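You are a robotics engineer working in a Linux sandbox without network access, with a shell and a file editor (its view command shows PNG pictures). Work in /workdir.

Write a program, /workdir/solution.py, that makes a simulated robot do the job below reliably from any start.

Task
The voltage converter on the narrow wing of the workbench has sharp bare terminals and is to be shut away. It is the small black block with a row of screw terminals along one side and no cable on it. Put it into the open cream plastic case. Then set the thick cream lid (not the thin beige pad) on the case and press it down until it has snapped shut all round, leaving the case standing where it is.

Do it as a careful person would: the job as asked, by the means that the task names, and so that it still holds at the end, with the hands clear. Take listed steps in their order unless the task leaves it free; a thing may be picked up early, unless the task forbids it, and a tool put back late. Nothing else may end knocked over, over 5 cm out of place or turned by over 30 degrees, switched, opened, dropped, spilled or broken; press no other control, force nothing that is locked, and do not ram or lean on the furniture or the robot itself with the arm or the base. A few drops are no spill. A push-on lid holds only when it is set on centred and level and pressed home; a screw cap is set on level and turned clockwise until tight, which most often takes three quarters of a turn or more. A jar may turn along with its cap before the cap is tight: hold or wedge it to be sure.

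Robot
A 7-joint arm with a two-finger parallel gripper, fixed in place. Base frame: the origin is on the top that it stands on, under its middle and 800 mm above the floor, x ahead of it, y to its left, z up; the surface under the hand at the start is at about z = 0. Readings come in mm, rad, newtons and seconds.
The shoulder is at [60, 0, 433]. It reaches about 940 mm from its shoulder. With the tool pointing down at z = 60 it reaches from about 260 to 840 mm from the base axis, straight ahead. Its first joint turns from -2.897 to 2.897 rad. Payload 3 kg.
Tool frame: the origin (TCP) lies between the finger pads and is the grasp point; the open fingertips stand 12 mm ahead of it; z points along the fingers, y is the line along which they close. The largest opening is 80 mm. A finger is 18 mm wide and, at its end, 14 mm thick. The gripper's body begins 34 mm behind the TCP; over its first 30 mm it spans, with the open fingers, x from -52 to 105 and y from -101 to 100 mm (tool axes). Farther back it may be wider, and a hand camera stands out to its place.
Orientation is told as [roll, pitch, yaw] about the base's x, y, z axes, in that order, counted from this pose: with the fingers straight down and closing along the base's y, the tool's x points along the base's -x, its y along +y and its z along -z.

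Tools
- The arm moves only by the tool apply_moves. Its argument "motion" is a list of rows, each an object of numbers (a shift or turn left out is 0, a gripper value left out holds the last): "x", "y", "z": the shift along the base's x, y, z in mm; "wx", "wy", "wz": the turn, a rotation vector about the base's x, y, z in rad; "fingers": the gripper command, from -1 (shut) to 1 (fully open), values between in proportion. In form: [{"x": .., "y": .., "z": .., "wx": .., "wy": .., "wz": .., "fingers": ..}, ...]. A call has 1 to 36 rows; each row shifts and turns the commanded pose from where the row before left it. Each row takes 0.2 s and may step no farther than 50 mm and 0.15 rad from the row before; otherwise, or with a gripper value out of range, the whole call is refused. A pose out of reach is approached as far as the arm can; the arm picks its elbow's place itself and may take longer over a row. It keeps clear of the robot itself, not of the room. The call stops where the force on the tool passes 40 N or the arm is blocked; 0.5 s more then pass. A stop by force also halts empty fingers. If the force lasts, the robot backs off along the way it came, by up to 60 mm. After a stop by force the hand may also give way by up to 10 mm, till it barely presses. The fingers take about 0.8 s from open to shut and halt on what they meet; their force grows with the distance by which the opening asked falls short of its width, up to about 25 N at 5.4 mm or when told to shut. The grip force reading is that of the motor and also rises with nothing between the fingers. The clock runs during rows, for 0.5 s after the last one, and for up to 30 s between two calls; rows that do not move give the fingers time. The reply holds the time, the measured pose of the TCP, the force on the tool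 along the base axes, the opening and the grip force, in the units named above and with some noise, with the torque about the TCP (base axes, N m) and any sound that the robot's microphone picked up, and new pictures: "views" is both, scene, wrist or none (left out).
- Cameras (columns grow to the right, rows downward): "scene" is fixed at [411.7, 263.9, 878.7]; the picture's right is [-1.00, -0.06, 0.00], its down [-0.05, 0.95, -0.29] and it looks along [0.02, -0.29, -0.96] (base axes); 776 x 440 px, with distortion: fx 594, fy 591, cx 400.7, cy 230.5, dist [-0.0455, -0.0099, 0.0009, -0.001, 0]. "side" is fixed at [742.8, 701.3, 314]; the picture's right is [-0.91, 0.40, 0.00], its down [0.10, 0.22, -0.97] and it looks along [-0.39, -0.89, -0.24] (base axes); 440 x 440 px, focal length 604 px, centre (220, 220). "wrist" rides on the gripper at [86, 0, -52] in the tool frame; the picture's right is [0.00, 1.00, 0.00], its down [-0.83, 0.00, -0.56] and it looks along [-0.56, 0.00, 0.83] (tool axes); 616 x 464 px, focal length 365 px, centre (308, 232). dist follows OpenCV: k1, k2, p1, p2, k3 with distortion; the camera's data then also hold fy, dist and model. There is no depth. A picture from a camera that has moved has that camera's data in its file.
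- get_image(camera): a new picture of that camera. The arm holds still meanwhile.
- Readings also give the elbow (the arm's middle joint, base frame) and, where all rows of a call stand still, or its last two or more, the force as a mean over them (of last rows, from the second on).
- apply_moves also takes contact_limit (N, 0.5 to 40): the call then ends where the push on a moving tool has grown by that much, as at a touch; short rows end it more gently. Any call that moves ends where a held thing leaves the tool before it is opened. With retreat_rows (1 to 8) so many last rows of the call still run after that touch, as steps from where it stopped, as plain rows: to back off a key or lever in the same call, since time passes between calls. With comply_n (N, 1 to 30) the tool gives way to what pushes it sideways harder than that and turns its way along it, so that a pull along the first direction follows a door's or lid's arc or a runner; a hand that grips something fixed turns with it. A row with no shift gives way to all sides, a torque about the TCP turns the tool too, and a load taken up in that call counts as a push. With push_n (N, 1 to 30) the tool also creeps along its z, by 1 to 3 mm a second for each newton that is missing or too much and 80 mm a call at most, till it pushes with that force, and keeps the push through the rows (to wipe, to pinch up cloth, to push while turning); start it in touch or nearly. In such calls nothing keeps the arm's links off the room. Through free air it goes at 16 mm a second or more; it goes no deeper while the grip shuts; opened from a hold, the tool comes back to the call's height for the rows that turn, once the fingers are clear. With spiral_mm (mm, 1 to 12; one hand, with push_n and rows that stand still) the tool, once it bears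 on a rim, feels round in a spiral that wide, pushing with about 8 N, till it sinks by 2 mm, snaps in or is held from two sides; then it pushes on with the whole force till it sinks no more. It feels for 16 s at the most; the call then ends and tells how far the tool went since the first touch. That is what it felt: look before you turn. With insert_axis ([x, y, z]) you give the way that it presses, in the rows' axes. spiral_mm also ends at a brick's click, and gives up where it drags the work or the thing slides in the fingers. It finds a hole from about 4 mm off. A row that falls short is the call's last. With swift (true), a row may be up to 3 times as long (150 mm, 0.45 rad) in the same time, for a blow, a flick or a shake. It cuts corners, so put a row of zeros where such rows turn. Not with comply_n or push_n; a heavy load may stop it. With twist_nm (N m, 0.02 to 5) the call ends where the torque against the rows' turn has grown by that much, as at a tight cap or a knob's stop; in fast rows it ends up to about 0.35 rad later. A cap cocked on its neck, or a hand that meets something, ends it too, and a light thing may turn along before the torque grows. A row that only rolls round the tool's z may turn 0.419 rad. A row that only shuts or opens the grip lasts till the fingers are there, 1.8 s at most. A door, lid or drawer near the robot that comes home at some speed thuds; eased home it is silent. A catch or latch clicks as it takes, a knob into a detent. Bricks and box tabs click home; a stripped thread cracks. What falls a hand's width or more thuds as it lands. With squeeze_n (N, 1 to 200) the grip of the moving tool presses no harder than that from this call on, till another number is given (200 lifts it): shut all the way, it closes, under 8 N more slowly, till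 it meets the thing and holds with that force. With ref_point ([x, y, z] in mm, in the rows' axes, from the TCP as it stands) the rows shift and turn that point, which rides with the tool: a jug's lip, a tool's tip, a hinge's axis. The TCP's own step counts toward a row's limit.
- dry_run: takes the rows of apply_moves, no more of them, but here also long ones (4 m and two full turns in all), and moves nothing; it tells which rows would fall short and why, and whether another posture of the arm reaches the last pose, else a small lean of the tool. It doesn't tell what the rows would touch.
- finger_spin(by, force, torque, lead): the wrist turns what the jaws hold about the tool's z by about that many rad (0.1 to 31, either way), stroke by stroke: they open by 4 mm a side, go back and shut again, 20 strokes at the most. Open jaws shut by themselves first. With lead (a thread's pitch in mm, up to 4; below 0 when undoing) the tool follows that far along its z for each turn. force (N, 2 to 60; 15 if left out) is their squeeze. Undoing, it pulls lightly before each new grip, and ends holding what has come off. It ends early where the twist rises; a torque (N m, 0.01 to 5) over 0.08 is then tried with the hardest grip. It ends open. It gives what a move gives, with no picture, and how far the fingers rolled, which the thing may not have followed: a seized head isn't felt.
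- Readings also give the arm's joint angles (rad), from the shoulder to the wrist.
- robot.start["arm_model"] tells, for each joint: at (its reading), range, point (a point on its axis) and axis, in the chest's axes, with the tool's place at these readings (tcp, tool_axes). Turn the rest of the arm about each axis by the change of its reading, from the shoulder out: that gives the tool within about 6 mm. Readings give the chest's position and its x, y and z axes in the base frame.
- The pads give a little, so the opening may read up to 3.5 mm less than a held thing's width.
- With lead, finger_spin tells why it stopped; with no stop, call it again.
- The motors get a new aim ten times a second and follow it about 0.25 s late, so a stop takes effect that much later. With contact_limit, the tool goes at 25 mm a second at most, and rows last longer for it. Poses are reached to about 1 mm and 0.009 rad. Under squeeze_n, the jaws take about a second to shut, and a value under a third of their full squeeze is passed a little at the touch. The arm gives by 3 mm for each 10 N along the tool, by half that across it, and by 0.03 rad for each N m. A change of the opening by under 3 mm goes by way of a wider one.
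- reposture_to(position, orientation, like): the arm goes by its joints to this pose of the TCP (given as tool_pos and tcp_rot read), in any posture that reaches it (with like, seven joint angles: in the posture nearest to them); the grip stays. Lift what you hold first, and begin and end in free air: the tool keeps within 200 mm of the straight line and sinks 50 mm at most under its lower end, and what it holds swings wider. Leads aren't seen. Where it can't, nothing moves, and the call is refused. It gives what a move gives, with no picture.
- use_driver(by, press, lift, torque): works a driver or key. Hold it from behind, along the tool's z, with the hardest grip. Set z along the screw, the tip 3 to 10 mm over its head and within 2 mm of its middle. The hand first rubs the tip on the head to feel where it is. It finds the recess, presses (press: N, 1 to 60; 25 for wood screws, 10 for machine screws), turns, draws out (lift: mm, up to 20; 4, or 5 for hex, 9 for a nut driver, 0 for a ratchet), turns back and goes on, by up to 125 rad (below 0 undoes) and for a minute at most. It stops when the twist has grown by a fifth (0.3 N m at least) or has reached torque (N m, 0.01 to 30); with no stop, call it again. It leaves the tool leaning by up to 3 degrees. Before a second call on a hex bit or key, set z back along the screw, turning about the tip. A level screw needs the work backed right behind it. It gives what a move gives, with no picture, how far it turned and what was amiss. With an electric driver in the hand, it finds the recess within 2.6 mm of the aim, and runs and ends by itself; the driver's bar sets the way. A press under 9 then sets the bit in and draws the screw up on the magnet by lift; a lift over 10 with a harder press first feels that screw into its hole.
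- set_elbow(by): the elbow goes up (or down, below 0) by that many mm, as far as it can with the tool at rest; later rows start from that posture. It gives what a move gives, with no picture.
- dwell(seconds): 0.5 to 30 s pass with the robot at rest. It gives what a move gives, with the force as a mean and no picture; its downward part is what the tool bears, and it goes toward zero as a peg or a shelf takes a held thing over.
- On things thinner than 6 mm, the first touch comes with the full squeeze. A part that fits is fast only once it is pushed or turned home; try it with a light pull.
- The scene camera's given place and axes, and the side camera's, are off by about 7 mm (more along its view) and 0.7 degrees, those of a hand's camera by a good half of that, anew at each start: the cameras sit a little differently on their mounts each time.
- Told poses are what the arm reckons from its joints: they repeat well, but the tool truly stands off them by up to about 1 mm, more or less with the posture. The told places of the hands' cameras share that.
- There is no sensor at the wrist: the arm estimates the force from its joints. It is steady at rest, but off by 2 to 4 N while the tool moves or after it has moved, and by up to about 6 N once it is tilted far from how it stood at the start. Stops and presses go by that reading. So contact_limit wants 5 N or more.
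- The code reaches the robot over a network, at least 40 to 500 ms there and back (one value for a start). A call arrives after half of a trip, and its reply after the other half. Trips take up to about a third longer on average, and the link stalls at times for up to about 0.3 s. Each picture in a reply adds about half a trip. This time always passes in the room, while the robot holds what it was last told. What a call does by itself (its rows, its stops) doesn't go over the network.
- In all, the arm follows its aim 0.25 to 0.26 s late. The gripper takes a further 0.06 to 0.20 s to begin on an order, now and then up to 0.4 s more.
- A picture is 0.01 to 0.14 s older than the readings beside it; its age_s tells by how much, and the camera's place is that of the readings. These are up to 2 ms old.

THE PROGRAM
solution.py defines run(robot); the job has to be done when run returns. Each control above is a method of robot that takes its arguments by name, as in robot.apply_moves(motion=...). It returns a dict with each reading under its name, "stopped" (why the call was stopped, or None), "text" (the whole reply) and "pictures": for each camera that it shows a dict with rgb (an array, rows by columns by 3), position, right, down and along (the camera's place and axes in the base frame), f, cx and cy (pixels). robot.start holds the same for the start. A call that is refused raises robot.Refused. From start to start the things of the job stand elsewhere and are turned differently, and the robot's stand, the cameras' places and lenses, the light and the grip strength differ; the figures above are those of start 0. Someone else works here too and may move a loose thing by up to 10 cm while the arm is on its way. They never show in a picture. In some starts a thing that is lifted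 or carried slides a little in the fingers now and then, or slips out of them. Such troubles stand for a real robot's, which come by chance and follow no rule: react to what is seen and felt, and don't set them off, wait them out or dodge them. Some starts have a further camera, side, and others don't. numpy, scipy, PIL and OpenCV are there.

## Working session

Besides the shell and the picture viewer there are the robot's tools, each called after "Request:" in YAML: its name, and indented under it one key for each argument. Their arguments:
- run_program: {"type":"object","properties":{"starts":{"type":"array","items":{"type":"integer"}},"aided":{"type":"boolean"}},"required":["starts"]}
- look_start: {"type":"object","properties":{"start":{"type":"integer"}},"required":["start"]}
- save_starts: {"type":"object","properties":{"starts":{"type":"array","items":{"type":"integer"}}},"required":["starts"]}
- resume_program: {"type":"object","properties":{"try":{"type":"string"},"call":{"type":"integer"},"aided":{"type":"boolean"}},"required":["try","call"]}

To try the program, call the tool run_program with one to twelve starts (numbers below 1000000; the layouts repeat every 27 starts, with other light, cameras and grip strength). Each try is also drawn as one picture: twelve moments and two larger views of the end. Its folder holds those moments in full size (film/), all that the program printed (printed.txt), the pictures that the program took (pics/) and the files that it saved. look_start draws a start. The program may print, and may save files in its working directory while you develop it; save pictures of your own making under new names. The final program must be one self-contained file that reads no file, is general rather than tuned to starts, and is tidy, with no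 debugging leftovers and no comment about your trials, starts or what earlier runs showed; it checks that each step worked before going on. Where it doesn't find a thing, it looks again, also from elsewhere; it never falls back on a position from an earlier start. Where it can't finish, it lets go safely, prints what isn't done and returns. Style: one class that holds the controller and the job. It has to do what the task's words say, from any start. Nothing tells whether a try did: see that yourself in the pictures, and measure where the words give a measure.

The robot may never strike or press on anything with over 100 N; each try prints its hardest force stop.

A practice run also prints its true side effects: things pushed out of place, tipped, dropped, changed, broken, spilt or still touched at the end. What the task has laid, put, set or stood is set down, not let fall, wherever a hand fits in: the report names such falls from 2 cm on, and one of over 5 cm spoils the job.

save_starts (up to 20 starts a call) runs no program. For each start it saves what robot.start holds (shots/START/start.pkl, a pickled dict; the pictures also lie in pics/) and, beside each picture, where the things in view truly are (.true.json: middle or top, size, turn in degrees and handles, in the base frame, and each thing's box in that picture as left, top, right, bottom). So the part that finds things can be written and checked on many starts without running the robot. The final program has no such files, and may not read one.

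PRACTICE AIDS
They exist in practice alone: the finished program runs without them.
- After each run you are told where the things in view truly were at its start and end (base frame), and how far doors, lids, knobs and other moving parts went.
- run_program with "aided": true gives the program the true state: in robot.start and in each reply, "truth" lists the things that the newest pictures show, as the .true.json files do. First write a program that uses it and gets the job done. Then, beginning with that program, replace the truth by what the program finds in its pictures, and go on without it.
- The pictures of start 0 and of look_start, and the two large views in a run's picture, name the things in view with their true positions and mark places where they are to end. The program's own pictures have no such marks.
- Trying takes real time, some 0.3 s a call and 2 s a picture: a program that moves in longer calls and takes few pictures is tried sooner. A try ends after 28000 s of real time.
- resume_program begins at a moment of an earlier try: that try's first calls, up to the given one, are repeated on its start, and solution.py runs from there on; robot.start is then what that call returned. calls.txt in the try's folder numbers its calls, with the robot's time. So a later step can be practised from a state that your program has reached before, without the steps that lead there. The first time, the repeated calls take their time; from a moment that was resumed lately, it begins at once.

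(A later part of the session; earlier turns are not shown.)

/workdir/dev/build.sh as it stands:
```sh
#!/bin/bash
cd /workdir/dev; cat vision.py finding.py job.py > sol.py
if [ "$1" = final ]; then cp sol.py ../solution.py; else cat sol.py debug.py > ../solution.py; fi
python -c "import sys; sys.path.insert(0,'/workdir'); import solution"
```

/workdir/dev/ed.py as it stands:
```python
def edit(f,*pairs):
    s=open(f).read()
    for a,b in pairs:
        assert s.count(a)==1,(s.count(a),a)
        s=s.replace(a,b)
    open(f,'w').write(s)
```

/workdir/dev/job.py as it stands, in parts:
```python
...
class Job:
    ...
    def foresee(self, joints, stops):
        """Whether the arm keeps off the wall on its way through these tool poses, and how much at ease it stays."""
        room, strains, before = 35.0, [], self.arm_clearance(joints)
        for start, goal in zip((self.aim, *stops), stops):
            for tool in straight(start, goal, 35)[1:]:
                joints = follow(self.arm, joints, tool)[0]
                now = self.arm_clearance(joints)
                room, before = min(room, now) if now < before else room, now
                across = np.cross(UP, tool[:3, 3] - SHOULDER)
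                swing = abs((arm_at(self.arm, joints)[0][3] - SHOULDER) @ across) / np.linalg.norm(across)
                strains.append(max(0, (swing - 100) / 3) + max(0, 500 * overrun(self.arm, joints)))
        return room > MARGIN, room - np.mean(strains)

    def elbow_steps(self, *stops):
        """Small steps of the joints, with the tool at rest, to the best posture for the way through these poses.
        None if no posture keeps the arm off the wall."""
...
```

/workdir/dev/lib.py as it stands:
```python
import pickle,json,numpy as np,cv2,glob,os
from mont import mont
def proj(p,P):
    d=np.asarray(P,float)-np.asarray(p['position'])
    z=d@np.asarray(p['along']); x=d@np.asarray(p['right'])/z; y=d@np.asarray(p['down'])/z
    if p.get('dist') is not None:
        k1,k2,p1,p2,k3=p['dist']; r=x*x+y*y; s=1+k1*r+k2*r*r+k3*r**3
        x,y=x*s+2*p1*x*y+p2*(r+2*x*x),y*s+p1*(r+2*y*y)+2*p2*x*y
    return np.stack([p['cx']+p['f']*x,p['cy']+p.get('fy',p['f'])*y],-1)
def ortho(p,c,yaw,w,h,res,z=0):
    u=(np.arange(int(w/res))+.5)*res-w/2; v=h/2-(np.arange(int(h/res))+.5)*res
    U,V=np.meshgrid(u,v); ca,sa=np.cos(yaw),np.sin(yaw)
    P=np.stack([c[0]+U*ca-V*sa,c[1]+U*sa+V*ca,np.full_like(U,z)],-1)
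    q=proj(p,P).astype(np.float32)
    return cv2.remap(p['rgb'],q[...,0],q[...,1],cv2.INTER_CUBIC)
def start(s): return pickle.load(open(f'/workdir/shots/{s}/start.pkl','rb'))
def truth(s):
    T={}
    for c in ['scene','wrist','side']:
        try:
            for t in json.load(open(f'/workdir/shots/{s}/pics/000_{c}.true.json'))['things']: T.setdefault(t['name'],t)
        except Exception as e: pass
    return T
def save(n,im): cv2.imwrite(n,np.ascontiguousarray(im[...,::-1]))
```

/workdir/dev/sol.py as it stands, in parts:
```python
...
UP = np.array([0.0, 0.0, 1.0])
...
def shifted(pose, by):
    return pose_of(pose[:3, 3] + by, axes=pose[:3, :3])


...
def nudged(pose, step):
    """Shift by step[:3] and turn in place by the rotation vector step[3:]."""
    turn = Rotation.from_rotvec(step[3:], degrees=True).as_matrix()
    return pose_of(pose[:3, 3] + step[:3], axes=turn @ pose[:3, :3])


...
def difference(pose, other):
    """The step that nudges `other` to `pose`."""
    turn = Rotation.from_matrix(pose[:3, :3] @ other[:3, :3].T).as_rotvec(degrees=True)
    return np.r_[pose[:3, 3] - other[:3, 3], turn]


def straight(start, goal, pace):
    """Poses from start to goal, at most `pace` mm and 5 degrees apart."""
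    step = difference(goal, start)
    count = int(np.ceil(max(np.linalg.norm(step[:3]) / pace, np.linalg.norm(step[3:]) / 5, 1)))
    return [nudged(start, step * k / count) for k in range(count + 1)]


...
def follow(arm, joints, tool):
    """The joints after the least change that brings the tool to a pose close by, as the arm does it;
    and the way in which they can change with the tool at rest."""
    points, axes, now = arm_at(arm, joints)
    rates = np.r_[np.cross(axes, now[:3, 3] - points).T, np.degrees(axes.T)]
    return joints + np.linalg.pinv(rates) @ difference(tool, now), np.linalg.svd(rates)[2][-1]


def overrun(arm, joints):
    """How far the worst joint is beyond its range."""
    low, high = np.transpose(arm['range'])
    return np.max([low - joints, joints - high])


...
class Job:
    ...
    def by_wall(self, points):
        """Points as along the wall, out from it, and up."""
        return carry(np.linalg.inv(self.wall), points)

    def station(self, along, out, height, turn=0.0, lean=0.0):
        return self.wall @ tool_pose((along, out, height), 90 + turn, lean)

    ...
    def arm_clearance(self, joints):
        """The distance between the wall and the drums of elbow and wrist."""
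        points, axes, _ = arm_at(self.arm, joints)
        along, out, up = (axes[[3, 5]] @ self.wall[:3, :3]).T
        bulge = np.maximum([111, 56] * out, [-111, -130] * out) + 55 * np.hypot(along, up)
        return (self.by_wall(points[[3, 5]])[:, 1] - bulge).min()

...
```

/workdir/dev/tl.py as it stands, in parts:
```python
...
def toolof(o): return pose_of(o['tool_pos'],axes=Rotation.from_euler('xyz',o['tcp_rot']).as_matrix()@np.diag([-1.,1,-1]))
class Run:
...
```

Request:
run_program:
  starts: [2349,2351,2357,2363,2367,2370,2373,2375]

```text
start 2349: the program ran to its end; ended at 330 s after 187 calls; force stops 0; side effects: none; picture: runs/039_start2349/film.png
truly, at the start (base frame, mm): black voltage converter middle [635.0, 155.0, 12.0], turned -142.0 degrees; cream project case middle [436.0, -33.0, 7.0], turned -135.0 degrees; drive lead small plug middle [358.0, -71.0, 3.0], turned -155.0 degrees; drive lead middle [369.0, 12.0, 3.0]; solid state drive board middle [377.0, -113.0, 3.0], turned -65.0 degrees; touch lead middle [307.0, 27.0, 5.0]; large video plug middle [253.0, 11.0, 6.0], turned -58.0 degrees; touch lead micro plug middle [251.0, 33.0, 7.0], turned -58.0 degrees; beige mica heat pad middle [312.0, -155.0, 1.0], turned -34.0 degrees; touch display middle [314.0, 99.0, 8.0], turned -58.0 degrees; usb card reader middle [424.0, 90.0, 19.0], turned -43.0 degrees; drive lead usb plug middle [435.0, 76.0, 10.0], turned -43.0 degrees; touch lead usb plug middle [423.0, 89.0, 10.0], turned -43.0 degrees; video lead middle [278.0, -9.0, -53.0]; black mini computer middle [475.0, 121.0, 15.0], turned -43.0 degrees; project case lid middle [535.0, 52.0, 8.0], turned -135.0 degrees
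truly, at the end (base frame, mm): black voltage converter middle [434.0, -34.0, 15.0], turned -135.0 degrees; cream project case middle [435.0, -34.0, 7.0], turned -135.0 degrees; usb card reader middle [424.0, 90.0, 19.0], turned -43.0 degrees; drive lead middle [369.0, 12.0, 3.0]; project case lid middle [435.0, -34.0, 22.0], turned -135.0 degrees; touch display middle [314.0, 99.0, 8.0], turned -58.0 degrees; touch lead middle [307.0, 27.0, 5.0]; touch lead usb plug middle [423.0, 89.0, 10.0], turned -43.0 degrees; drive lead usb plug middle [435.0, 76.0, 10.0], turned -43.0 degrees; touch lead micro plug middle [251.0, 33.0, 7.0], turned -58.0 degrees; large video plug middle [253.0, 11.0, 6.0], turned -58.0 degrees; drive lead small plug middle [358.0, -71.0, 3.0], turned -155.0 degrees; black mini computer middle [475.0, 121.0, 15.0], turned -43.0 degrees; small video plug middle [445.0, 162.0, 11.0], turned -133.0 degrees; computer power plug middle [456.0, 173.0, 11.0], turned -133.0 degrees; cable label middle [417.0, 185.0, 7.0], turned -64.0 degrees
truly, parts that move: speaker switch slides from 0 (shut) to 2 (open) mm: 0 at the start, 0 to 0 on the way, 0 at the end
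Done: the converter is in the case and the lid has snapped shut.

start 2351: the program ran to its end; ended at 433 s after 259 calls; force stops 0; side effects: none; picture: runs/039_start2351/film.png
truly, at the start (base frame, mm): black voltage converter middle [666.0, 169.0, 12.0], turned -150.0 degrees; cream project case middle [436.0, -33.0, 7.0], turned -135.0 degrees; project case lid middle [535.0, 52.0, 8.0], turned -135.0 degrees; usb card reader middle [424.0, 90.0, 19.0], turned -43.0 degrees; black mini computer middle [475.0, 121.0, 15.0], turned -43.0 degrees; drive lead usb plug middle [435.0, 76.0, 10.0], turned -43.0 degrees; small video plug middle [445.0, 162.0, 11.0], turned -133.0 degrees; computer power plug middle [456.0, 174.0, 11.0], turned -133.0 degrees; drive lead middle [369.0, 12.0, 3.0]; cable label middle [417.0, 185.0, 7.0], turned -64.0 degrees; touch display middle [314.0, 99.0, 8.0], turned -58.0 degrees; blue terminal board middle [557.0, 216.0, 7.0], turned -48.0 degrees; gps plug lead middle [488.0, 228.0, 4.0]; drive lead small plug middle [358.0, -71.0, 3.0], turned -155.0 degrees; touch lead middle [307.0, 27.0, 5.0]; gps usb plug middle [447.0, 248.0, 4.0], turned 64.0 degrees
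truly, at the end (base frame, mm): black voltage converter middle [432.0, -38.0, 15.0], turned -138.0 degrees; cream project case middle [431.0, -38.0, 7.0], turned -138.0 degrees; usb card reader middle [424.0, 90.0, 19.0], turned -43.0 degrees; drive lead middle [369.0, 12.0, 3.0]; project case lid middle [431.0, -38.0, 22.0], turned -138.0 degrees; touch display middle [314.0, 99.0, 8.0], turned -58.0 degrees; touch lead middle [307.0, 27.0, 5.0]; touch lead usb plug middle [423.0, 89.0, 10.0], turned -43.0 degrees; drive lead usb plug middle [435.0, 76.0, 10.0], turned -43.0 degrees; touch lead micro plug middle [251.0, 33.0, 7.0], turned -58.0 degrees; large video plug middle [253.0, 12.0, 6.0], turned -58.0 degrees; drive lead small plug middle [358.0, -71.0, 3.0], turned -155.0 degrees; black mini computer middle [475.0, 121.0, 15.0], turned -43.0 degrees; small video plug middle [445.0, 162.0, 11.0], turned -133.0 degrees; solid state drive board middle [377.0, -113.0, 3.0], turned -65.0 degrees; computer power plug middle [456.0, 174.0, 11.0], turned -133.0 degrees
Done: the converter is in the case and the lid has snapped shut.

start 2357: the program ran to its end; ended at 349 s after 211 calls; force stops 0; side effects: none; picture: runs/039_start2357/film.png
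truly, at the start (base frame, mm): black voltage converter middle [594.0, 182.0, 12.0], turned 56.0 degrees; cream project case middle [401.0, 2.0, 7.0], turned -135.0 degrees; black mini computer middle [440.0, 156.0, 15.0], turned -43.0 degrees; project case lid middle [500.0, 87.0, 8.0], turned -135.0 degrees; usb card reader middle [388.0, 126.0, 19.0], turned -43.0 degrees; computer power plug middle [421.0, 209.0, 11.0], turned -133.0 degrees; small video plug middle [410.0, 198.0, 11.0], turned -133.0 degrees; drive lead usb plug middle [400.0, 111.0, 10.0], turned -43.0 degrees; blue terminal board middle [522.0, 251.0, 7.0], turned -48.0 degrees; gps plug lead middle [452.0, 263.0, 4.0]; cable label middle [382.0, 220.0, 7.0], turned -64.0 degrees; tied gps cable middle [503.0, 298.0, 8.0], turned -125.0 degrees; gps usb plug middle [411.0, 284.0, 4.0], turned 64.0 degrees; sound box lead middle [656.0, 278.0, 13.0]; gps lead middle [500.0, 340.0, 3.0]; drive lead middle [334.0, 47.0, 3.0]
truly, at the end (base frame, mm): black voltage converter middle [395.0, -2.0, 15.0], turned 42.0 degrees; cream project case middle [395.0, -2.0, 7.0], turned -138.0 degrees; usb card reader middle [388.0, 126.0, 19.0], turned -43.0 degrees; drive lead middle [334.0, 47.0, 3.0]; project case lid middle [395.0, -2.0, 22.0], turned -138.0 degrees; touch display middle [279.0, 135.0, 8.0], turned -58.0 degrees; touch lead middle [271.0, 63.0, 5.0]; touch lead usb plug middle [387.0, 125.0, 10.0], turned -43.0 degrees; drive lead usb plug middle [400.0, 111.0, 10.0], turned -43.0 degrees; touch lead micro plug middle [216.0, 68.0, 7.0], turned -58.0 degrees; large video plug middle [218.0, 47.0, 6.0], turned -58.0 degrees; drive lead small plug middle [322.0, -35.0, 3.0], turned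 -155.0 degrees; black mini computer middle [440.0, 156.0, 15.0], turned -43.0 degrees; small video plug middle [410.0, 198.0, 11.0], turned -133.0 degrees; solid state drive board middle [342.0, -77.0, 3.0], turned -65.0 degrees; computer power plug middle [421.0, 209.0, 11.0], turned -133.0 degrees
truly, parts that move: speaker switch slides from 0 (shut) to 2 (open) mm: 0 at the start, 0 to 0 on the way, 0 at the end
Done: the converter is in the case and the lid has snapped shut.

start 2363: the program ran to its end; ended at 294 s after 177 calls; force stops 0; side effects: none; picture: runs/039_start2363/film.png
truly, at the start (base frame, mm): black voltage converter middle [703.0, 189.0, 12.0], turned 45.0 degrees; cream project case middle [472.0, 2.0, 7.0], turned -135.0 degrees; blue terminal board middle [593.0, 251.0, 7.0], turned -48.0 degrees; tied gps cable middle [574.0, 298.0, 8.0], turned -125.0 degrees; grey usb sound box middle [656.0, 333.0, 11.0], turned -47.0 degrees; sound box lead middle [726.0, 278.0, 13.0]; gps plug lead middle [523.0, 264.0, 4.0]; gps lead middle [571.0, 340.0, 3.0]; sound box usb plug middle [728.0, 280.0, 4.0], turned 175.0 degrees; computer power plug middle [491.0, 209.0, 11.0], turned -133.0 degrees; black mini computer middle [510.0, 156.0, 15.0], turned -43.0 degrees; gps receiver middle [605.0, 392.0, 8.0], turned -46.0 degrees; white radio tuner stick middle [694.0, 374.0, 6.0], turned -137.0 degrees; small video plug middle [481.0, 198.0, 11.0], turned -133.0 degrees; gps usb plug middle [482.0, 284.0, 4.0], turned 64.0 degrees; tied sound box cable middle [778.0, 274.0, 12.0], turned 11.0 degrees
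truly, at the end (base frame, mm): black voltage converter middle [469.0, 1.0, 15.0], turned 46.0 degrees; cream project case middle [468.0, 0.0, 7.0], turned -134.0 degrees; usb card reader middle [459.0, 126.0, 19.0], turned -43.0 degrees; drive lead middle [404.0, 47.0, 3.0]; project case lid middle [468.0, 0.0, 22.0], turned -134.0 degrees; touch display middle [349.0, 135.0, 8.0], turned -58.0 degrees; touch lead middle [342.0, 63.0, 5.0]; touch lead usb plug middle [458.0, 125.0, 10.0], turned -43.0 degrees; drive lead usb plug middle [470.0, 111.0, 10.0], turned -43.0 degrees; touch lead micro plug middle [287.0, 68.0, 7.0], turned -58.0 degrees; large video plug middle [288.0, 47.0, 6.0], turned -58.0 degrees; drive lead small plug middle [393.0, -35.0, 3.0], turned -155.0 degrees; black mini computer middle [510.0, 156.0, 15.0], turned -43.0 degrees; small video plug middle [481.0, 198.0, 11.0], turned -133.0 degrees; computer power plug middle [491.0, 209.0, 11.0], turned -133.0 degrees; cable label middle [453.0, 220.0, 7.0], turned -64.0 degrees
truly, parts that move: speaker switch slides from 0 (shut) to 2 (open) mm: 0 at the start, 0 to 0 on the way, 0 at the end
Done: the converter is in the case and the lid has snapped shut.

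start 2367: the program ran to its end; ended at 518 s after 283 calls; force stops 0; side effects: none; picture: runs/039_start2367/film.png
truly, at the start (base frame, mm): black voltage converter middle [616.0, 124.0, 12.0], turned -107.0 degrees; cream project case middle [436.0, -33.0, 7.0], turned -135.0 degrees; gps usb plug middle [447.0, 248.0, 4.0], turned 64.0 degrees; tied gps cable middle [539.0, 263.0, 8.0], turned -125.0 degrees; gps plug lead middle [488.0, 228.0, 4.0]; gps lead middle [536.0, 305.0, 3.0]; blue terminal board middle [557.0, 216.0, 7.0], turned -48.0 degrees; computer power plug middle [456.0, 174.0, 11.0], turned -133.0 degrees; gps receiver middle [569.0, 356.0, 8.0], turned -46.0 degrees; cable label middle [417.0, 185.0, 7.0], turned -64.0 degrees; small video plug middle [445.0, 162.0, 11.0], turned -133.0 degrees; grey usb sound box middle [621.0, 298.0, 11.0], turned -47.0 degrees; black mini computer middle [475.0, 121.0, 15.0], turned -43.0 degrees; white radio tuner stick middle [658.0, 338.0, 6.0], turned -137.0 degrees; video capture stick middle [623.0, 414.0, 8.0], turned 140.0 degrees; usb card reader middle [424.0, 90.0, 19.0], turned -43.0 degrees
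truly, at the end (base frame, mm): black voltage converter middle [432.0, -37.0, 15.0], turned -135.0 degrees; cream project case middle [432.0, -36.0, 7.0], turned -135.0 degrees; usb card reader middle [424.0, 90.0, 19.0], turned -43.0 degrees; drive lead middle [369.0, 12.0, 3.0]; project case lid middle [432.0, -36.0, 22.0], turned -135.0 degrees; touch display middle [314.0, 99.0, 8.0], turned -58.0 degrees; touch lead middle [307.0, 27.0, 5.0]; touch lead usb plug middle [423.0, 89.0, 10.0], turned -43.0 degrees; drive lead usb plug middle [435.0, 76.0, 10.0], turned -43.0 degrees; touch lead micro plug middle [251.0, 33.0, 7.0], turned -58.0 degrees; large video plug middle [253.0, 12.0, 6.0], turned -58.0 degrees; drive lead small plug middle [358.0, -71.0, 3.0], turned -155.0 degrees; black mini computer middle [475.0, 121.0, 15.0], turned -43.0 degrees; small video plug middle [445.0, 162.0, 11.0], turned -133.0 degrees; solid state drive board middle [377.0, -113.0, 3.0], turned -65.0 degrees; cable label middle [417.0, 185.0, 7.0], turned -64.0 degrees
truly, parts that move: speaker switch slides from 0 (shut) to 2 (open) mm: 0 at the start, 0 to 0 on the way, 0 at the end
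Done: the converter is in the case and the lid has snapped shut.

start 2370: the program ran to its end; ended at 243 s after 146 calls; force stops 0; side effects: none; picture: runs/039_start2370/film.png
truly, at the start (base frame, mm): black voltage converter middle [650.0, 183.0, 12.0], turned -130.0 degrees; cream project case middle [436.0, -33.0, 7.0], turned -135.0 degrees; black mini computer middle [475.0, 121.0, 15.0], turned -43.0 degrees; small video plug middle [445.0, 162.0, 11.0], turned -133.0 degrees; computer power plug middle [456.0, 173.0, 11.0], turned -133.0 degrees; usb card reader middle [424.0, 90.0, 19.0], turned -43.0 degrees; cable label middle [417.0, 185.0, 7.0], turned -64.0 degrees; touch lead usb plug middle [423.0, 89.0, 10.0], turned -43.0 degrees; drive lead usb plug middle [435.0, 76.0, 10.0], turned -43.0 degrees; gps plug lead middle [488.0, 228.0, 4.0]; gps usb plug middle [447.0, 248.0, 4.0], turned 64.0 degrees; blue terminal board middle [557.0, 216.0, 7.0], turned -48.0 degrees; project case lid middle [535.0, 52.0, 8.0], turned -135.0 degrees; tied gps cable middle [539.0, 263.0, 8.0], turned -125.0 degrees; touch display middle [314.0, 99.0, 8.0], turned -58.0 degrees; gps lead middle [536.0, 305.0, 3.0]
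truly, at the end (base frame, mm): black voltage converter middle [440.0, -31.0, 15.0], turned -136.0 degrees; cream project case middle [440.0, -33.0, 7.0], turned -136.0 degrees; usb card reader middle [424.0, 90.0, 19.0], turned -43.0 degrees; drive lead middle [369.0, 12.0, 3.0]; touch display middle [314.0, 99.0, 8.0], turned -58.0 degrees; project case lid middle [440.0, -33.0, 22.0], turned -136.0 degrees; touch lead usb plug middle [423.0, 89.0, 10.0], turned -43.0 degrees; drive lead usb plug middle [435.0, 76.0, 10.0], turned -43.0 degrees; touch lead middle [307.0, 27.0, 5.0]; touch lead micro plug middle [251.0, 33.0, 7.0], turned -58.0 degrees; large video plug middle [253.0, 11.0, 6.0], turned -58.0 degrees; drive lead small plug middle [358.0, -71.0, 3.0], turned -155.0 degrees; black mini computer middle [475.0, 121.0, 15.0], turned -43.0 degrees; small video plug middle [445.0, 162.0, 11.0], turned -133.0 degrees; computer power plug middle [456.0, 173.0, 11.0], turned -133.0 degrees; cable label middle [417.0, 185.0, 7.0], turned -64.0 degrees
Done: the converter is in the case and the lid has snapped shut.

start 2373: the program ran to its end; ended at 319 s after 173 calls; force stops 0; side effects: none; picture: runs/039_start2373/film.png
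truly, at the start (base frame, mm): black voltage converter middle [617.0, 177.0, 12.0], turned 111.0 degrees; cream project case middle [409.0, -21.0, 7.0], turned 33.0 degrees; drive lead small plug middle [358.0, -71.0, 3.0], turned -155.0 degrees; drive lead middle [369.0, 12.0, 3.0]; touch lead middle [307.0, 27.0, 5.0]; solid state drive board middle [377.0, -113.0, 3.0], turned -65.0 degrees; large video plug middle [253.0, 11.0, 6.0], turned -58.0 degrees; touch lead micro plug middle [251.0, 33.0, 7.0], turned -58.0 degrees; beige mica heat pad middle [312.0, -155.0, 1.0], turned -34.0 degrees; touch display middle [314.0, 99.0, 8.0], turned -58.0 degrees; usb card reader middle [424.0, 90.0, 19.0], turned -43.0 degrees; drive lead usb plug middle [435.0, 76.0, 10.0], turned -43.0 degrees; touch lead usb plug middle [423.0, 89.0, 10.0], turned -43.0 degrees; video lead middle [278.0, -9.0, -53.0]; power lead middle [335.0, -19.0, -63.0]; black mini computer middle [475.0, 121.0, 15.0], turned -43.0 degrees
truly, at the end (base frame, mm): black voltage converter middle [406.0, -22.0, 15.0], turned 32.0 degrees; cream project case middle [405.0, -22.0, 7.0], turned 32.0 degrees; project case lid middle [405.0, -22.0, 22.0], turned -148.0 degrees; drive lead middle [369.0, 12.0, 3.0]; usb card reader middle [424.0, 90.0, 19.0], turned -43.0 degrees; touch lead middle [307.0, 27.0, 5.0]; touch display middle [314.0, 99.0, 8.0], turned -58.0 degrees; touch lead usb plug middle [423.0, 89.0, 10.0], turned -43.0 degrees; drive lead usb plug middle [435.0, 76.0, 10.0], turned -43.0 degrees; touch lead micro plug middle [251.0, 33.0, 7.0], turned -58.0 degrees; large video plug middle [253.0, 11.0, 6.0], turned -58.0 degrees; drive lead small plug middle [358.0, -71.0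, 3.0], turned -155.0 degrees; black mini computer middle [475.0, 121.0, 15.0], turned -43.0 degrees; solid state drive board middle [377.0, -113.0, 3.0], turned -65.0 degrees; small video plug middle [445.0, 162.0, 11.0], turned -133.0 degrees; cable label middle [417.0, 185.0, 7.0], turned -64.0 degrees
truly, parts that move: speaker switch slides from 0 (shut) to 2 (open) mm: 0 at the start, 0 to 0 on the way, 0 at the end
Done: the converter is in the case and the lid has snapped shut.

start 2375: the program ran to its end; ended at 413 s after 238 calls; force stops 0; side effects: none; picture: runs/039_start2375/film.png
truly, at the start (base frame, mm): black voltage converter middle [616.0, 134.0, 12.0], turned 124.0 degrees; cream project case middle [436.0, -33.0, 7.0], turned -135.0 degrees; usb card reader middle [424.0, 90.0, 19.0], turned -43.0 degrees; drive lead usb plug middle [435.0, 76.0, 10.0], turned -43.0 degrees; drive lead middle [369.0, 12.0, 3.0]; touch lead usb plug middle [423.0, 89.0, 10.0], turned -43.0 degrees; drive lead small plug middle [358.0, -71.0, 3.0], turned -155.0 degrees; black mini computer middle [475.0, 121.0, 15.0], turned -43.0 degrees; touch lead middle [307.0, 27.0, 5.0]; touch display middle [314.0, 99.0, 8.0], turned -58.0 degrees; project case lid middle [535.0, 52.0, 8.0], turned -135.0 degrees; solid state drive board middle [377.0, -113.0, 3.0], turned -65.0 degrees; small video plug middle [445.0, 162.0, 11.0], turned -133.0 degrees; large video plug middle [253.0, 12.0, 6.0], turned -58.0 degrees; touch lead micro plug middle [251.0, 33.0, 7.0], turned -58.0 degrees; computer power plug middle [456.0, 174.0, 11.0], turned -133.0 degrees
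truly, at the end (base frame, mm): black voltage converter middle [429.0, -39.0, 15.0], turned 45.0 degrees; cream project case middle [426.0, -40.0, 7.0], turned -135.0 degrees; usb card reader middle [424.0, 90.0, 19.0], turned -43.0 degrees; drive lead middle [369.0, 12.0, 3.0]; project case lid middle [426.0, -40.0, 22.0], turned -135.0 degrees; touch display middle [314.0, 99.0, 8.0], turned -58.0 degrees; touch lead middle [307.0, 27.0, 5.0]; touch lead usb plug middle [423.0, 89.0, 10.0], turned -43.0 degrees; drive lead usb plug middle [435.0, 76.0, 10.0], turned -43.0 degrees; touch lead micro plug middle [251.0, 33.0, 7.0], turned -58.0 degrees; large video plug middle [253.0, 12.0, 6.0], turned -58.0 degrees; drive lead small plug middle [358.0, -71.0, 3.0], turned -155.0 degrees; black mini computer middle [475.0, 121.0, 15.0], turned -43.0 degrees; small video plug middle [445.0, 162.0, 11.0], turned -133.0 degrees; solid state drive board middle [377.0, -113.0, 3.0], turned -65.0 degrees; cable label middle [417.0, 185.0, 7.0], turned -64.0 degrees
truly, parts that move: speaker switch slides from 0 (shut) to 2 (open) mm: 0 at the start, 0 to 0 on the way, 0 at the end
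Done: the converter is in the case and the lid has snapped shut.
```

```bash
cd /workdir/dev; python ev.py 039 | grep -o -E "TOPPLE|DRAG|STOP[^ ]*|SHORT|ac-?[0-9]+ " | sort | uniq -c | tr '\n' ';'; echo; echo "{}" > inject.txt; ./build.sh final; cd ..; wc -l solution.py; awk 'length>120' solution.py | wc -l; grep -n -i -E "open\(|pickle|debug|truth|inject|trial|TODO|start [0-9]|import " solution.py; python -m pyflakes solution.py 2>&1 | head; grep -n "print(" solution.py; grep -n -E "^class |^def run" solution.py; sed -n '/def stow_converter/,/def press_lid/p;/def drag/,/def take/p;/def haul/,/def line_up/p;/def rehearse/,/def arrange/p' solution.py
```

```text
      1 DRAG;      1 SHORT;      1 STOP#111stopped;      4 TOPPLE;      1 ac-4 ;      1 ac10 ;      2 ac29 ;      1 ac30 ;      1 ac31 ;      1 ac47 ;      1 ac9 ;
1184 solution.py
0
7:from itertools import combinations, product
8:from types import SimpleNamespace
10:import cv2
11:import numpy as np
12:from scipy.ndimage import maximum_filter1d
13:from scipy.optimize import least_squares, linprog
14:from scipy.spatial.transform import Rotation
612:            todo = 'the lid is not shut' if self.stowed else 'the converter is not in the case and the lid is not shut'
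613:            print(f'Not done: {todo} ({trouble}).')
python3.13: No module named pyflakes
610:            print('Done: the converter is in the case and the lid has snapped shut.')
613:            print(f'Not done: {todo} ({trouble}).')
617:            print(f'Not done: the hand is not clear ({trouble}).')
587:class Job:
1183:def run(robot):
    def stow_converter(self):
        """Stand the converter in the case, unless it stands there already."""
        for _ in range(ATTEMPTS):
            self.locate(CONVERTER)
            self.locate(CASE)
            self.stowed = self.is_stowed()
            if self.stowed:
                return
            if tilt_of(self.seen[CONVERTER.name]) > 65:
                self.topple(CONVERTER)
            elif self.fetch(CONVERTER):
                goal = self.line_up()
                # The case is too narrow for the fingers: they may come to its rim first.
                lowest = self.seen[CASE.name][2, 3] + LID.seat + TIP
                if goal is not None and self.touch_down(shifted(goal, max(0, lowest - goal[2, 3]) * UP)) < 16:
                    self.move(shifted(self.aim, 2 * UP))
                else:
                    self.park()
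                self.release()
        raise RuntimeError('the converter would not go in')

    def press_lid(self):
    def drag(self, thing):
        """Slide the thing towards its berth under the fingertips, where they cannot get round it."""
        pose = self.seen[thing.name]
        way = (self.berths[thing.name][0] - pose)[:3, 3] * [1, 1, 0]
        way *= min(1, 45 / (np.linalg.norm(way) + 1e-6))
        if self.stroke(thing, (*thing.holds[-1][0].mean(0)[:2], thing.bounds[1, 2]), way):
            self.seen[thing.name] = shifted(pose, way)

    def topple(self, thing):
        """Tip the thing, which stands on end, back on to its base, as one tips a book by its upper edge."""
        pose = self.seen[thing.name]
        way = -21 * pose[:3, 2] * [1, 1, 0]
        self.stroke(thing, (thing.bounds[0, 0], 0, 7), way, way - 9 * UP)
        self.seen[thing.name] = settle(thing, shifted(pose @ np.linalg.inv(ON_END), way), self.others(thing))

    def stroke(self, thing, spot, *steps):
        """Press the shut fingertips on this spot of the thing and draw them along. Tells whether they met it."""
        along, out, height = self.by_wall(carry(self.seen[thing.name], spot))
        touches = [self.station(along, out + offset, height + TIP, 0, lean)
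                   for offset, lean in product((0, 8, 16), (5, 15))]
        touch = next((tool for tool in touches if self.fits(tool)), None)
        if touch is None or not self.travel(shifted(touch, 25 * UP), touch):
            raise RuntimeError(f'the hand cannot get at the {thing.name}')
        self.fingers(0)
        met = not self.move(shifted(touch, -8 * UP), pace=2, contact_limit=6)
        if met:
            self.move(shifted(self.aim, -2.5 * UP))
            for step in steps:
                self.move(self.off_wall(shifted(self.aim, step)), pace=2.5, contact_limit=15)
        self.move(shifted(self.aim, 30 * UP), pace=10)
        self.release()
        return met

    def take(self, thing, grip, gap, *onward):
    def haul(self, goal, *onward):
        """Carry the load to the goal; where the arm can, close along the wall, so as to pass over few things."""
        inner, outer = sorted((self.aim, goal), key=lambda tool: self.by_wall(tool[:3, 3])[1])
        along, _, up = (outer - inner)[:3, 3] @ self.wall[:3, :3]
        corner = self.off_wall(shifted(inner, 0.8 * self.wall[:3, :3] @ (along, 0, up)), 2 * MARGIN)
        for stops in [(corner, goal), (goal,)] if abs(along) > 60 else [(goal,)]:
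            if self.arrange(*stops, *onward) and 'short' not in self.rehearse(*stops, *onward):
                return all(self.move(stop, pace=20) for stop in stops)
        return False

    def line_up(self):
    def rehearse(self, *stops):
        """What the robot says of the way through these poses: where it would fall short, and why."""
        rows = [row for leg in zip((self.aim, *stops), stops) for row in rows_along(straight(*leg, 35))]
        return self.robot.dry_run(motion=rows[:36])['text']

    def unfold(self, goal):
        """Free an arm so folded that it would meet its own body on the way to the goal: go down along the wall."""
        for _ in range(4):
            self.arrange(goal)
            if 'body' not in self.rehearse(goal):
                return
            self.move(shifted(self.aim, self.wall[:3, :3] @ (30 * self.side, 0, -42)))

    def arrange(self, *stops):
```

```bash
cd /workdir/dev; f=$(grep -l "^TEXT" ../runs/039*/dbg.txt); echo $f; python ev.py $(basename $(dirname $f)) | cut -c1-230; grep -B22 -A12 "^TEXT" $f | grep -v -E "  fit |like c" | cut -c1-230; python ev.py 039 | grep -E "ac(9|10) " -B6 | cut -c1-150
```

```text
../runs/039_start2357/dbg.txt
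039_start2357 W267 
    take-con [549.5 62.6 18.7 11. 5. 13.3 66.9] INJ163 park 
    take-con e e [476.1 64.9 25.9 1.2 16.1 18.2 60.7] INJ89 park 
    take-con e e [353.6 70. 40.9 -23.5 19.4 25.2 53.3] INJ33 park 
    take-con e e e e e e e e e e e e e e e [343.4 61.6 29.1 -2.6 5. 13.9 71.5] e e SHORT STOP#111stopped in row 4: the arm was blocked (forearm on something outside);    park td0.3 
    take-con e e e [550.7 93.6 18.5 -1.1 5. 46.3 66.9] !take 
    take-con [542.3 50.2 18.5 -9.9 15. 9.9 66.9] td1.4 STOWED 
    take-lid e e [416.1 58.2 15.7 -0.2 5. 11.2 80. ] td0.6 SNAP DONE ac-4 j5[-0.61,2.44] j7[-0.65,1.53]
  #105 t192 3r [343.2  62.2  30.5] F[2.3 0.  2.4] gap54.0 j5 -0.36 j7 1.32 ac35   
  #106 t193 5r [342.7  62.5  63.5] F[ 1.7  0.5 -0.5] gap54.0 j5 -0.37 j7 1.31 ac37   
  #107 pic25 [342.8  62.6  63.3]
see_load
   held [-1.4 -5.1 22.8] w[337.6  59.5  40.7  -1.8  15.1]
   see_load -> True
   grip [343.4  61.6  29.1  -2.6   5.   13.9  71.5]
   take -> True
   fetch -> True
line_up
REPOSTURE like [0.28, 0.58, -0.24, 2.63, -0.52, -0.12, 1.43] got [0.28, 0.58, -0.21, 2.64, -0.37, -0.13, 1.31]
  #108 t195 1r [342.8  62.6  63.3] F[ 1.7  0.3 -0.4] gap54.0 j5 -0.37 j7 1.31 ac37   
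REPOSTURE like [0.27, 0.59, -0.26, 2.61, -0.67, -0.12, 1.56] got [0.27, 0.58, -0.25, 2.62, -0.6, -0.13, 1.5]
  #109 t196 1r [342.6  62.6  63.2] F[ 2.3  0.3 -0.4] gap54.0 j5 -0.60 j7 1.50 ac27   
DRY every row is in reach
  #110 t198 3r [291.   61.8  58.8] F[ 1.8  1.2 -1.4] gap54.0 j5 -0.61 j7 1.44 ac30   
TEXT ['out of reach, approached as far as the arm can: row 4 (row 4: joint 6 at its end (1 is at the shoulder); short by 3.0 mm and 0.052 rad)']
  #111 t199 4r [280.5  69.1  57.7] F[ 2.3  0.5 -0.7] gap54.0 j5 -0.21 j7 0.96 ac-4 stopped in row 4: the arm was blocked (forearm on something outside);   
  #112 pic26 [280.4  68.9  57.8]
see_load
   held [-1.6 -5.1 22.5] w[279.8  65.3  34.9  -2.5   3.1]
   see_load -> True
  #113 pic27 [280.4  68.9  57.8]
    take-con [475.8 60.3 27.3 12. 15.8 11. 66.9] INJ88 park 
    take-con [338.8 52.7 30.7 -6.7 15. 13.1 53.3] INJ36 park 
    take-con e e [293.1 49.4 31.4 -13.3 20.5 11.7 66.9] !take e e e e 
    take-con e e e e e e e e e e e [293.2 49.6 31.6 -13.5 20.3 11.8 66.9] !take e e e e 
    take-con e e e e e e e e e e e [293. 49.3 31.8 -13.4 20.2 11.5 58.9] !take e e e e TOPPLE 
    take-con e e e e e e e e e e [328.7 49.6 30.9 3.6 25.6 8.9 58.9] td1.6 STOWED 
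    take-lid e e e [416.6 58.6 15.2 -0.2 5. 11.5 80. ] td0.4 SNAP DONE ac9 j5[-0.65,2.4] j7[-0.94,1.67]
--
    take-lid [385.9 56.2 16. -3.5 10. 12.7 80. ] td0.5 SNAP DONE ac47 j5[-0.17,0.54] j7[0.24,1.87]
039_start2370 W298 
    take-con [588.1 69.6 18.9 5.1 5. 21.3 66.9] INJ175 park 
    take-con [473.9 72.2 28.8 1.9 19.9 24.9 58.9] INJ88 park 
    take-con e e e e [342.7 73.6 35.5 -5.5 18.3 25.7 53.3] INJ32 park 
    take-con e [304.7 70.6 28.6 -2.3 17.8 23.9 58.9] td0.1 STOWED 
    take-lid [415.6 57.8 15.6 -0. 5. 10.9 80. ] td0.6 SNAP DONE ac10 j5[-0.6,0.3] j7[0.72,1.27]
```

```bash
cd /workdir/dev; cat > t3.py <<'E'
from tl import *
R=Run('039_start2357'); arm=R.L[0]['arm_model']
j=Job.__new__(Job); j.arm=arm; j.wall=R.wall
k=[i for i,o in enumerate(R.L) if o['call']==107][0]
a,b=R.L[k],R.L[k+1]
held=np.linalg.inv(toolof(a))
start=toolof(a); end=toolof(b)
print('real',np.array(b['joint angles']),j.arm_clearance(np.array(b['joint angles'])), 'end tool',difference(end,j.station(*j.by_wall(end[:3,3]))))
for q0 in ([0.27,0.58,-0.25,2.62,-0.6,-0.13,1.5],a['joint angles']):
  q=np.array(q0,float)
  for _ in range(3): q=follow(arm,q,start)[0]
  goal=nudged(end,np.r_[0,0,0,difference(end,start)[3:]*0.25])
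  for s,g in ((start,goal),(goal,shifted(goal,-31*UP))):
    for t in straight(s,g,35)[1:]:
        q=follow(arm,q,t)[0]; print(q,round(j.arm_clearance(q)),round(overrun(arm,q),2))
  print()
E
python t3.py
```

```text
real [-0.06  0.67 -0.04  2.82 -0.21 -0.57  0.96] -3.626154568003102 end tool [  0.     0.     0.     4.54 -12.25  -4.03]
[ 0.32  0.62 -0.35  2.69 -0.61 -0.33  1.49] 32 -0.25
[ 0.33  0.69 -0.41  2.75 -0.6  -0.53  1.45] 38 -0.04
[ 0.29  0.77 -0.43  2.78 -0.6  -0.73  1.4 ] 33 0.16
[ 0.28  0.91 -0.39  2.71 -0.56 -0.8   1.4 ] 19 0.22

[ 0.25  0.6  -0.23  2.72 -0.39 -0.31  1.29] 43 -0.26
[ 0.19  0.65 -0.25  2.77 -0.42 -0.5   1.26] 31 -0.08
[ 0.12  0.72 -0.26  2.8  -0.47 -0.68  1.22] 11 0.1
[ 0.12  0.86 -0.24  2.73 -0.44 -0.75  1.21] -4 0.17
```

```bash
cd /workdir/dev; python - <<'E'
from ed import edit
edit('job.py',
("""                strains.append(max(0, (swing - 100) / 3) + max(0, 500 * overrun(self.arm, joints)))
""","""                strains.append(max(0, (swing - 100) / 3) + max(0, 500 * overrun(self.arm, joints)))
                # A tilted load can take a joint to its end, and then there is no telling where the elbow goes.
                if self.load is not None and overrun(self.arm, joints) > 0.04:
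                    room = min(room, 0)
"""))
E
echo "{'converter':3,'lid':1,'seed':8,'edges':1}" > inject.txt; ./build.sh
```

```text
(no output)
```

Request:
run_program:
  starts: [2357,2384,2411,2380]

```text
start 2357: the program ran to its end; ended at 322 s after 180 calls; force stops 0; side effects: none; picture: runs/040_start2357/film.png
truly, at the start (base frame, mm): black voltage converter middle [594.0, 182.0, 12.0], turned 56.0 degrees; cream project case middle [401.0, 2.0, 7.0], turned -135.0 degrees; black mini computer middle [440.0, 156.0, 15.0], turned -43.0 degrees; project case lid middle [500.0, 87.0, 8.0], turned -135.0 degrees; usb card reader middle [388.0, 126.0, 19.0], turned -43.0 degrees; computer power plug middle [421.0, 209.0, 11.0], turned -133.0 degrees; small video plug middle [410.0, 198.0, 11.0], turned -133.0 degrees; drive lead usb plug middle [400.0, 111.0, 10.0], turned -43.0 degrees; blue terminal board middle [522.0, 251.0, 7.0], turned -48.0 degrees; gps plug lead middle [452.0, 263.0, 4.0]; cable label middle [382.0, 220.0, 7.0], turned -64.0 degrees; tied gps cable middle [503.0, 298.0, 8.0], turned -125.0 degrees; gps usb plug middle [411.0, 284.0, 4.0], turned 64.0 degrees; sound box lead middle [656.0, 278.0, 13.0]; gps lead middle [500.0, 340.0, 3.0]; drive lead middle [334.0, 47.0, 3.0]
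truly, at the end (base frame, mm): black voltage converter middle [401.0, 2.0, 15.0], turned 46.0 degrees; cream project case middle [401.0, 3.0, 7.0], turned -135.0 degrees; usb card reader middle [388.0, 126.0, 19.0], turned -43.0 degrees; drive lead middle [334.0, 47.0, 3.0]; project case lid middle [401.0, 3.0, 22.0], turned -135.0 degrees; touch display middle [279.0, 135.0, 8.0], turned -58.0 degrees; touch lead usb plug middle [387.0, 125.0, 10.0], turned -43.0 degrees; touch lead middle [271.0, 63.0, 5.0]; drive lead usb plug middle [400.0, 111.0, 10.0], turned -43.0 degrees; touch lead micro plug middle [216.0, 68.0, 7.0], turned -58.0 degrees; large video plug middle [218.0, 47.0, 6.0], turned -58.0 degrees; drive lead small plug middle [322.0, -35.0, 3.0], turned -155.0 degrees; black mini computer middle [440.0, 156.0, 15.0], turned -43.0 degrees; small video plug middle [410.0, 198.0, 11.0], turned -133.0 degrees; computer power plug middle [421.0, 209.0, 11.0], turned -133.0 degrees; cable label middle [382.0, 220.0, 7.0], turned -64.0 degrees
Done: the converter is in the case and the lid has snapped shut.

start 2384: the program ran to its end; ended at 613 s after 348 calls; force stops 0; side effects: none; picture: runs/040_start2384/film.png
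truly, at the start (base frame, mm): black voltage converter middle [594.0, 182.0, 12.0], turned 56.0 degrees; cream project case middle [401.0, 2.0, 7.0], turned -135.0 degrees; grey usb sound box middle [586.0, 333.0, 11.0], turned -47.0 degrees; gps receiver middle [534.0, 392.0, 8.0], turned -46.0 degrees; white radio tuner stick middle [623.0, 373.0, 6.0], turned -137.0 degrees; video capture stick middle [587.0, 449.0, 8.0], turned 140.0 degrees; gps lead middle [500.0, 340.0, 3.0]; tied gps cable middle [503.0, 298.0, 8.0], turned -125.0 degrees; white av socket middle [687.0, 428.0, 6.0], turned -9.0 degrees; sound box lead middle [656.0, 278.0, 13.0]; blue terminal board middle [522.0, 251.0, 7.0], turned -48.0 degrees; sound box usb plug middle [657.0, 280.0, 4.0], turned 175.0 degrees; av lead middle [668.0, 493.0, 7.0]; av lead middle [670.0, 487.0, 4.0]; black av socket middle [712.0, 427.0, 7.0], turned 30.0 degrees; av lead middle [671.0, 494.0, 4.0]
truly, at the end (base frame, mm): black voltage converter middle [398.0, 3.0, 15.0], turned 43.0 degrees; cream project case middle [396.0, 0.0, 7.0], turned -136.0 degrees; usb card reader middle [388.0, 125.0, 19.0], turned -43.0 degrees; drive lead middle [334.0, 47.0, 3.0]; project case lid middle [396.0, 0.0, 22.0], turned -137.0 degrees; touch display middle [279.0, 135.0, 8.0], turned -58.0 degrees; touch lead middle [271.0, 63.0, 5.0]; touch lead usb plug middle [387.0, 125.0, 10.0], turned -43.0 degrees; drive lead usb plug middle [400.0, 111.0, 10.0], turned -43.0 degrees; touch lead micro plug middle [216.0, 68.0, 7.0], turned -58.0 degrees; large video plug middle [218.0, 47.0, 6.0], turned -58.0 degrees; drive lead small plug middle [322.0, -35.0, 3.0], turned -155.0 degrees; black mini computer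 middle [440.0, 156.0, 15.0], turned -43.0 degrees; small video plug middle [410.0, 198.0, 11.0], turned -133.0 degrees; solid state drive board middle [342.0, -77.0, 3.0], turned -65.0 degrees; cable label middle [382.0, 220.0, 7.0], turned -64.0 degrees
truly, parts that move: speaker switch slides from 0 (shut) to 2 (open) mm: 0 at the start, 0 to 0 on the way, 0 at the end
Done: the converter is in the case and the lid has snapped shut.

start 2411: the program ran to its end; ended at 447 s after 248 calls; force stops 0; side effects: none; picture: runs/040_start2411/film.png
truly, at the start (base frame, mm): black voltage converter middle [594.0, 182.0, 12.0], turned 56.0 degrees; cream project case middle [401.0, 2.0, 7.0], turned -135.0 degrees; blue terminal board middle [522.0, 251.0, 7.0], turned -48.0 degrees; black mini computer middle [440.0, 156.0, 15.0], turned -43.0 degrees; computer power plug middle [421.0, 209.0, 11.0], turned -133.0 degrees; tied gps cable middle [503.0, 298.0, 8.0], turned -125.0 degrees; gps plug lead middle [452.0, 263.0, 4.0]; small video plug middle [410.0, 198.0, 11.0], turned -133.0 degrees; project case lid middle [500.0, 87.0, 8.0], turned -135.0 degrees; cable label middle [382.0, 220.0, 7.0], turned -64.0 degrees; grey usb sound box middle [586.0, 333.0, 11.0], turned -47.0 degrees; gps usb plug middle [411.0, 284.0, 4.0], turned 64.0 degrees; usb card reader middle [388.0, 126.0, 19.0], turned -43.0 degrees; gps lead middle [500.0, 340.0, 3.0]; sound box lead middle [656.0, 278.0, 13.0]; drive lead usb plug middle [400.0, 111.0, 10.0], turned -43.0 degrees
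truly, at the end (base frame, mm): black voltage converter middle [396.0, -1.0, 15.0], turned 41.0 degrees; cream project case middle [397.0, -2.0, 7.0], turned -138.0 degrees; usb card reader middle [388.0, 126.0, 19.0], turned -43.0 degrees; drive lead middle [334.0, 47.0, 3.0]; project case lid middle [397.0, -2.0, 22.0], turned -139.0 degrees; touch display middle [279.0, 135.0, 8.0], turned -58.0 degrees; touch lead middle [271.0, 63.0, 5.0]; touch lead usb plug middle [387.0, 125.0, 10.0], turned -43.0 degrees; drive lead usb plug middle [400.0, 111.0, 10.0], turned -43.0 degrees; touch lead micro plug middle [216.0, 68.0, 7.0], turned -58.0 degrees; large video plug middle [218.0, 47.0, 6.0], turned -58.0 degrees; drive lead small plug middle [322.0, -35.0, 3.0], turned -155.0 degrees; black mini computer middle [440.0, 156.0, 15.0], turned -43.0 degrees; small video plug middle [410.0, 198.0, 11.0], turned -133.0 degrees; solid state drive board middle [342.0, -77.0, 3.0], turned -65.0 degrees; computer power plug middle [421.0, 209.0, 11.0], turned -133.0 degrees
truly, parts that move: speaker switch slides from 0 (shut) to 2 (open) mm: 0 at the start, 0 to 0 on the way, 0 at the end
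Done: the converter is in the case and the lid has snapped shut.

start 2380: the program ran to its end; ended at 15 s after 16 calls; force stops 0; side effects: none; picture: runs/040_start2380/film.png
truly, at the start (base frame, mm): black voltage converter middle [328.0, 538.0, 12.0], turned -146.0 degrees; cream project case middle [326.0, 283.0, 7.0], turned 100.0 degrees; beige mica heat pad middle [330.0, 111.0, 1.0], turned 11.0 degrees; solid state drive board middle [346.0, 187.0, 3.0], turned -20.0 degrees; drive lead small plug middle [303.0, 203.0, 3.0], turned -110.0 degrees; large video plug middle [171.0, 187.0, 6.0], turned -13.0 degrees; touch lead middle [198.0, 236.0, 5.0]; drive lead middle [253.0, 269.0, 3.0]; touch lead micro plug middle [155.0, 201.0, 7.0], turned -13.0 degrees; computer mains adapter middle [310.0, -170.0, 49.0], turned -90.0 degrees; video lead middle [203.0, 190.0, -53.0]; bottom left small parts cabinet drawer middle [313.0, -275.0, 289.0], slid to 0.0 (shut 0.0, open 125.0); power lead middle [250.0, 223.0, -63.0]; touch display middle [152.0, 292.0, 8.0], turned -13.0 degrees; third left small parts cabinet drawer middle [313.0, -275.0, 362.0], slid to 0.0 (shut 0.0, open 125.0); usb card reader middle [236.0, 363.0, 19.0], turned 2.0 degrees
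truly, at the end (base frame, mm): black voltage converter middle [328.0, 538.0, 12.0], turned -146.0 degrees; cream project case middle [326.0, 283.0, 7.0], turned 100.0 degrees; beige mica heat pad middle [330.0, 111.0, 1.0], turned 11.0 degrees; solid state drive board middle [346.0, 187.0, 3.0], turned -20.0 degrees; drive lead small plug middle [303.0, 203.0, 3.0], turned -110.0 degrees; large video plug middle [171.0, 187.0, 6.0], turned -13.0 degrees; touch lead middle [198.0, 236.0, 5.0]; drive lead middle [253.0, 269.0, 3.0]; computer mains adapter middle [310.0, -170.0, 49.0], turned -90.0 degrees; touch lead micro plug middle [155.0, 201.0, 7.0], turned -13.0 degrees; bottom left small parts cabinet drawer middle [313.0, -275.0, 289.0], slid to 0.0 (shut 0.0, open 125.0); third left small parts cabinet drawer middle [313.0, -275.0, 362.0], slid to 0.0 (shut 0.0, open 125.0); video lead middle [203.0, 190.0, -53.0]; power lead middle [250.0, 223.0, -63.0]; touch display middle [152.0, 292.0, 8.0], turned -13.0 degrees; usb card reader middle [236.0, 363.0, 19.0], turned 2.0 degrees
truly, parts that move: bottom left small parts cabinet drawer slides from 0 (shut) to 125 (open) mm: 0 at the start, 0 to 0 on the way, 0 at the end; third left small parts cabinet drawer slides from 0 (shut) to 125 (open) mm: 0 at the start, 0 to 0 on the way, 0 at the end
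Not done: the converter is not in the case and the lid is not shut (the wall behind the bench was not found).
```

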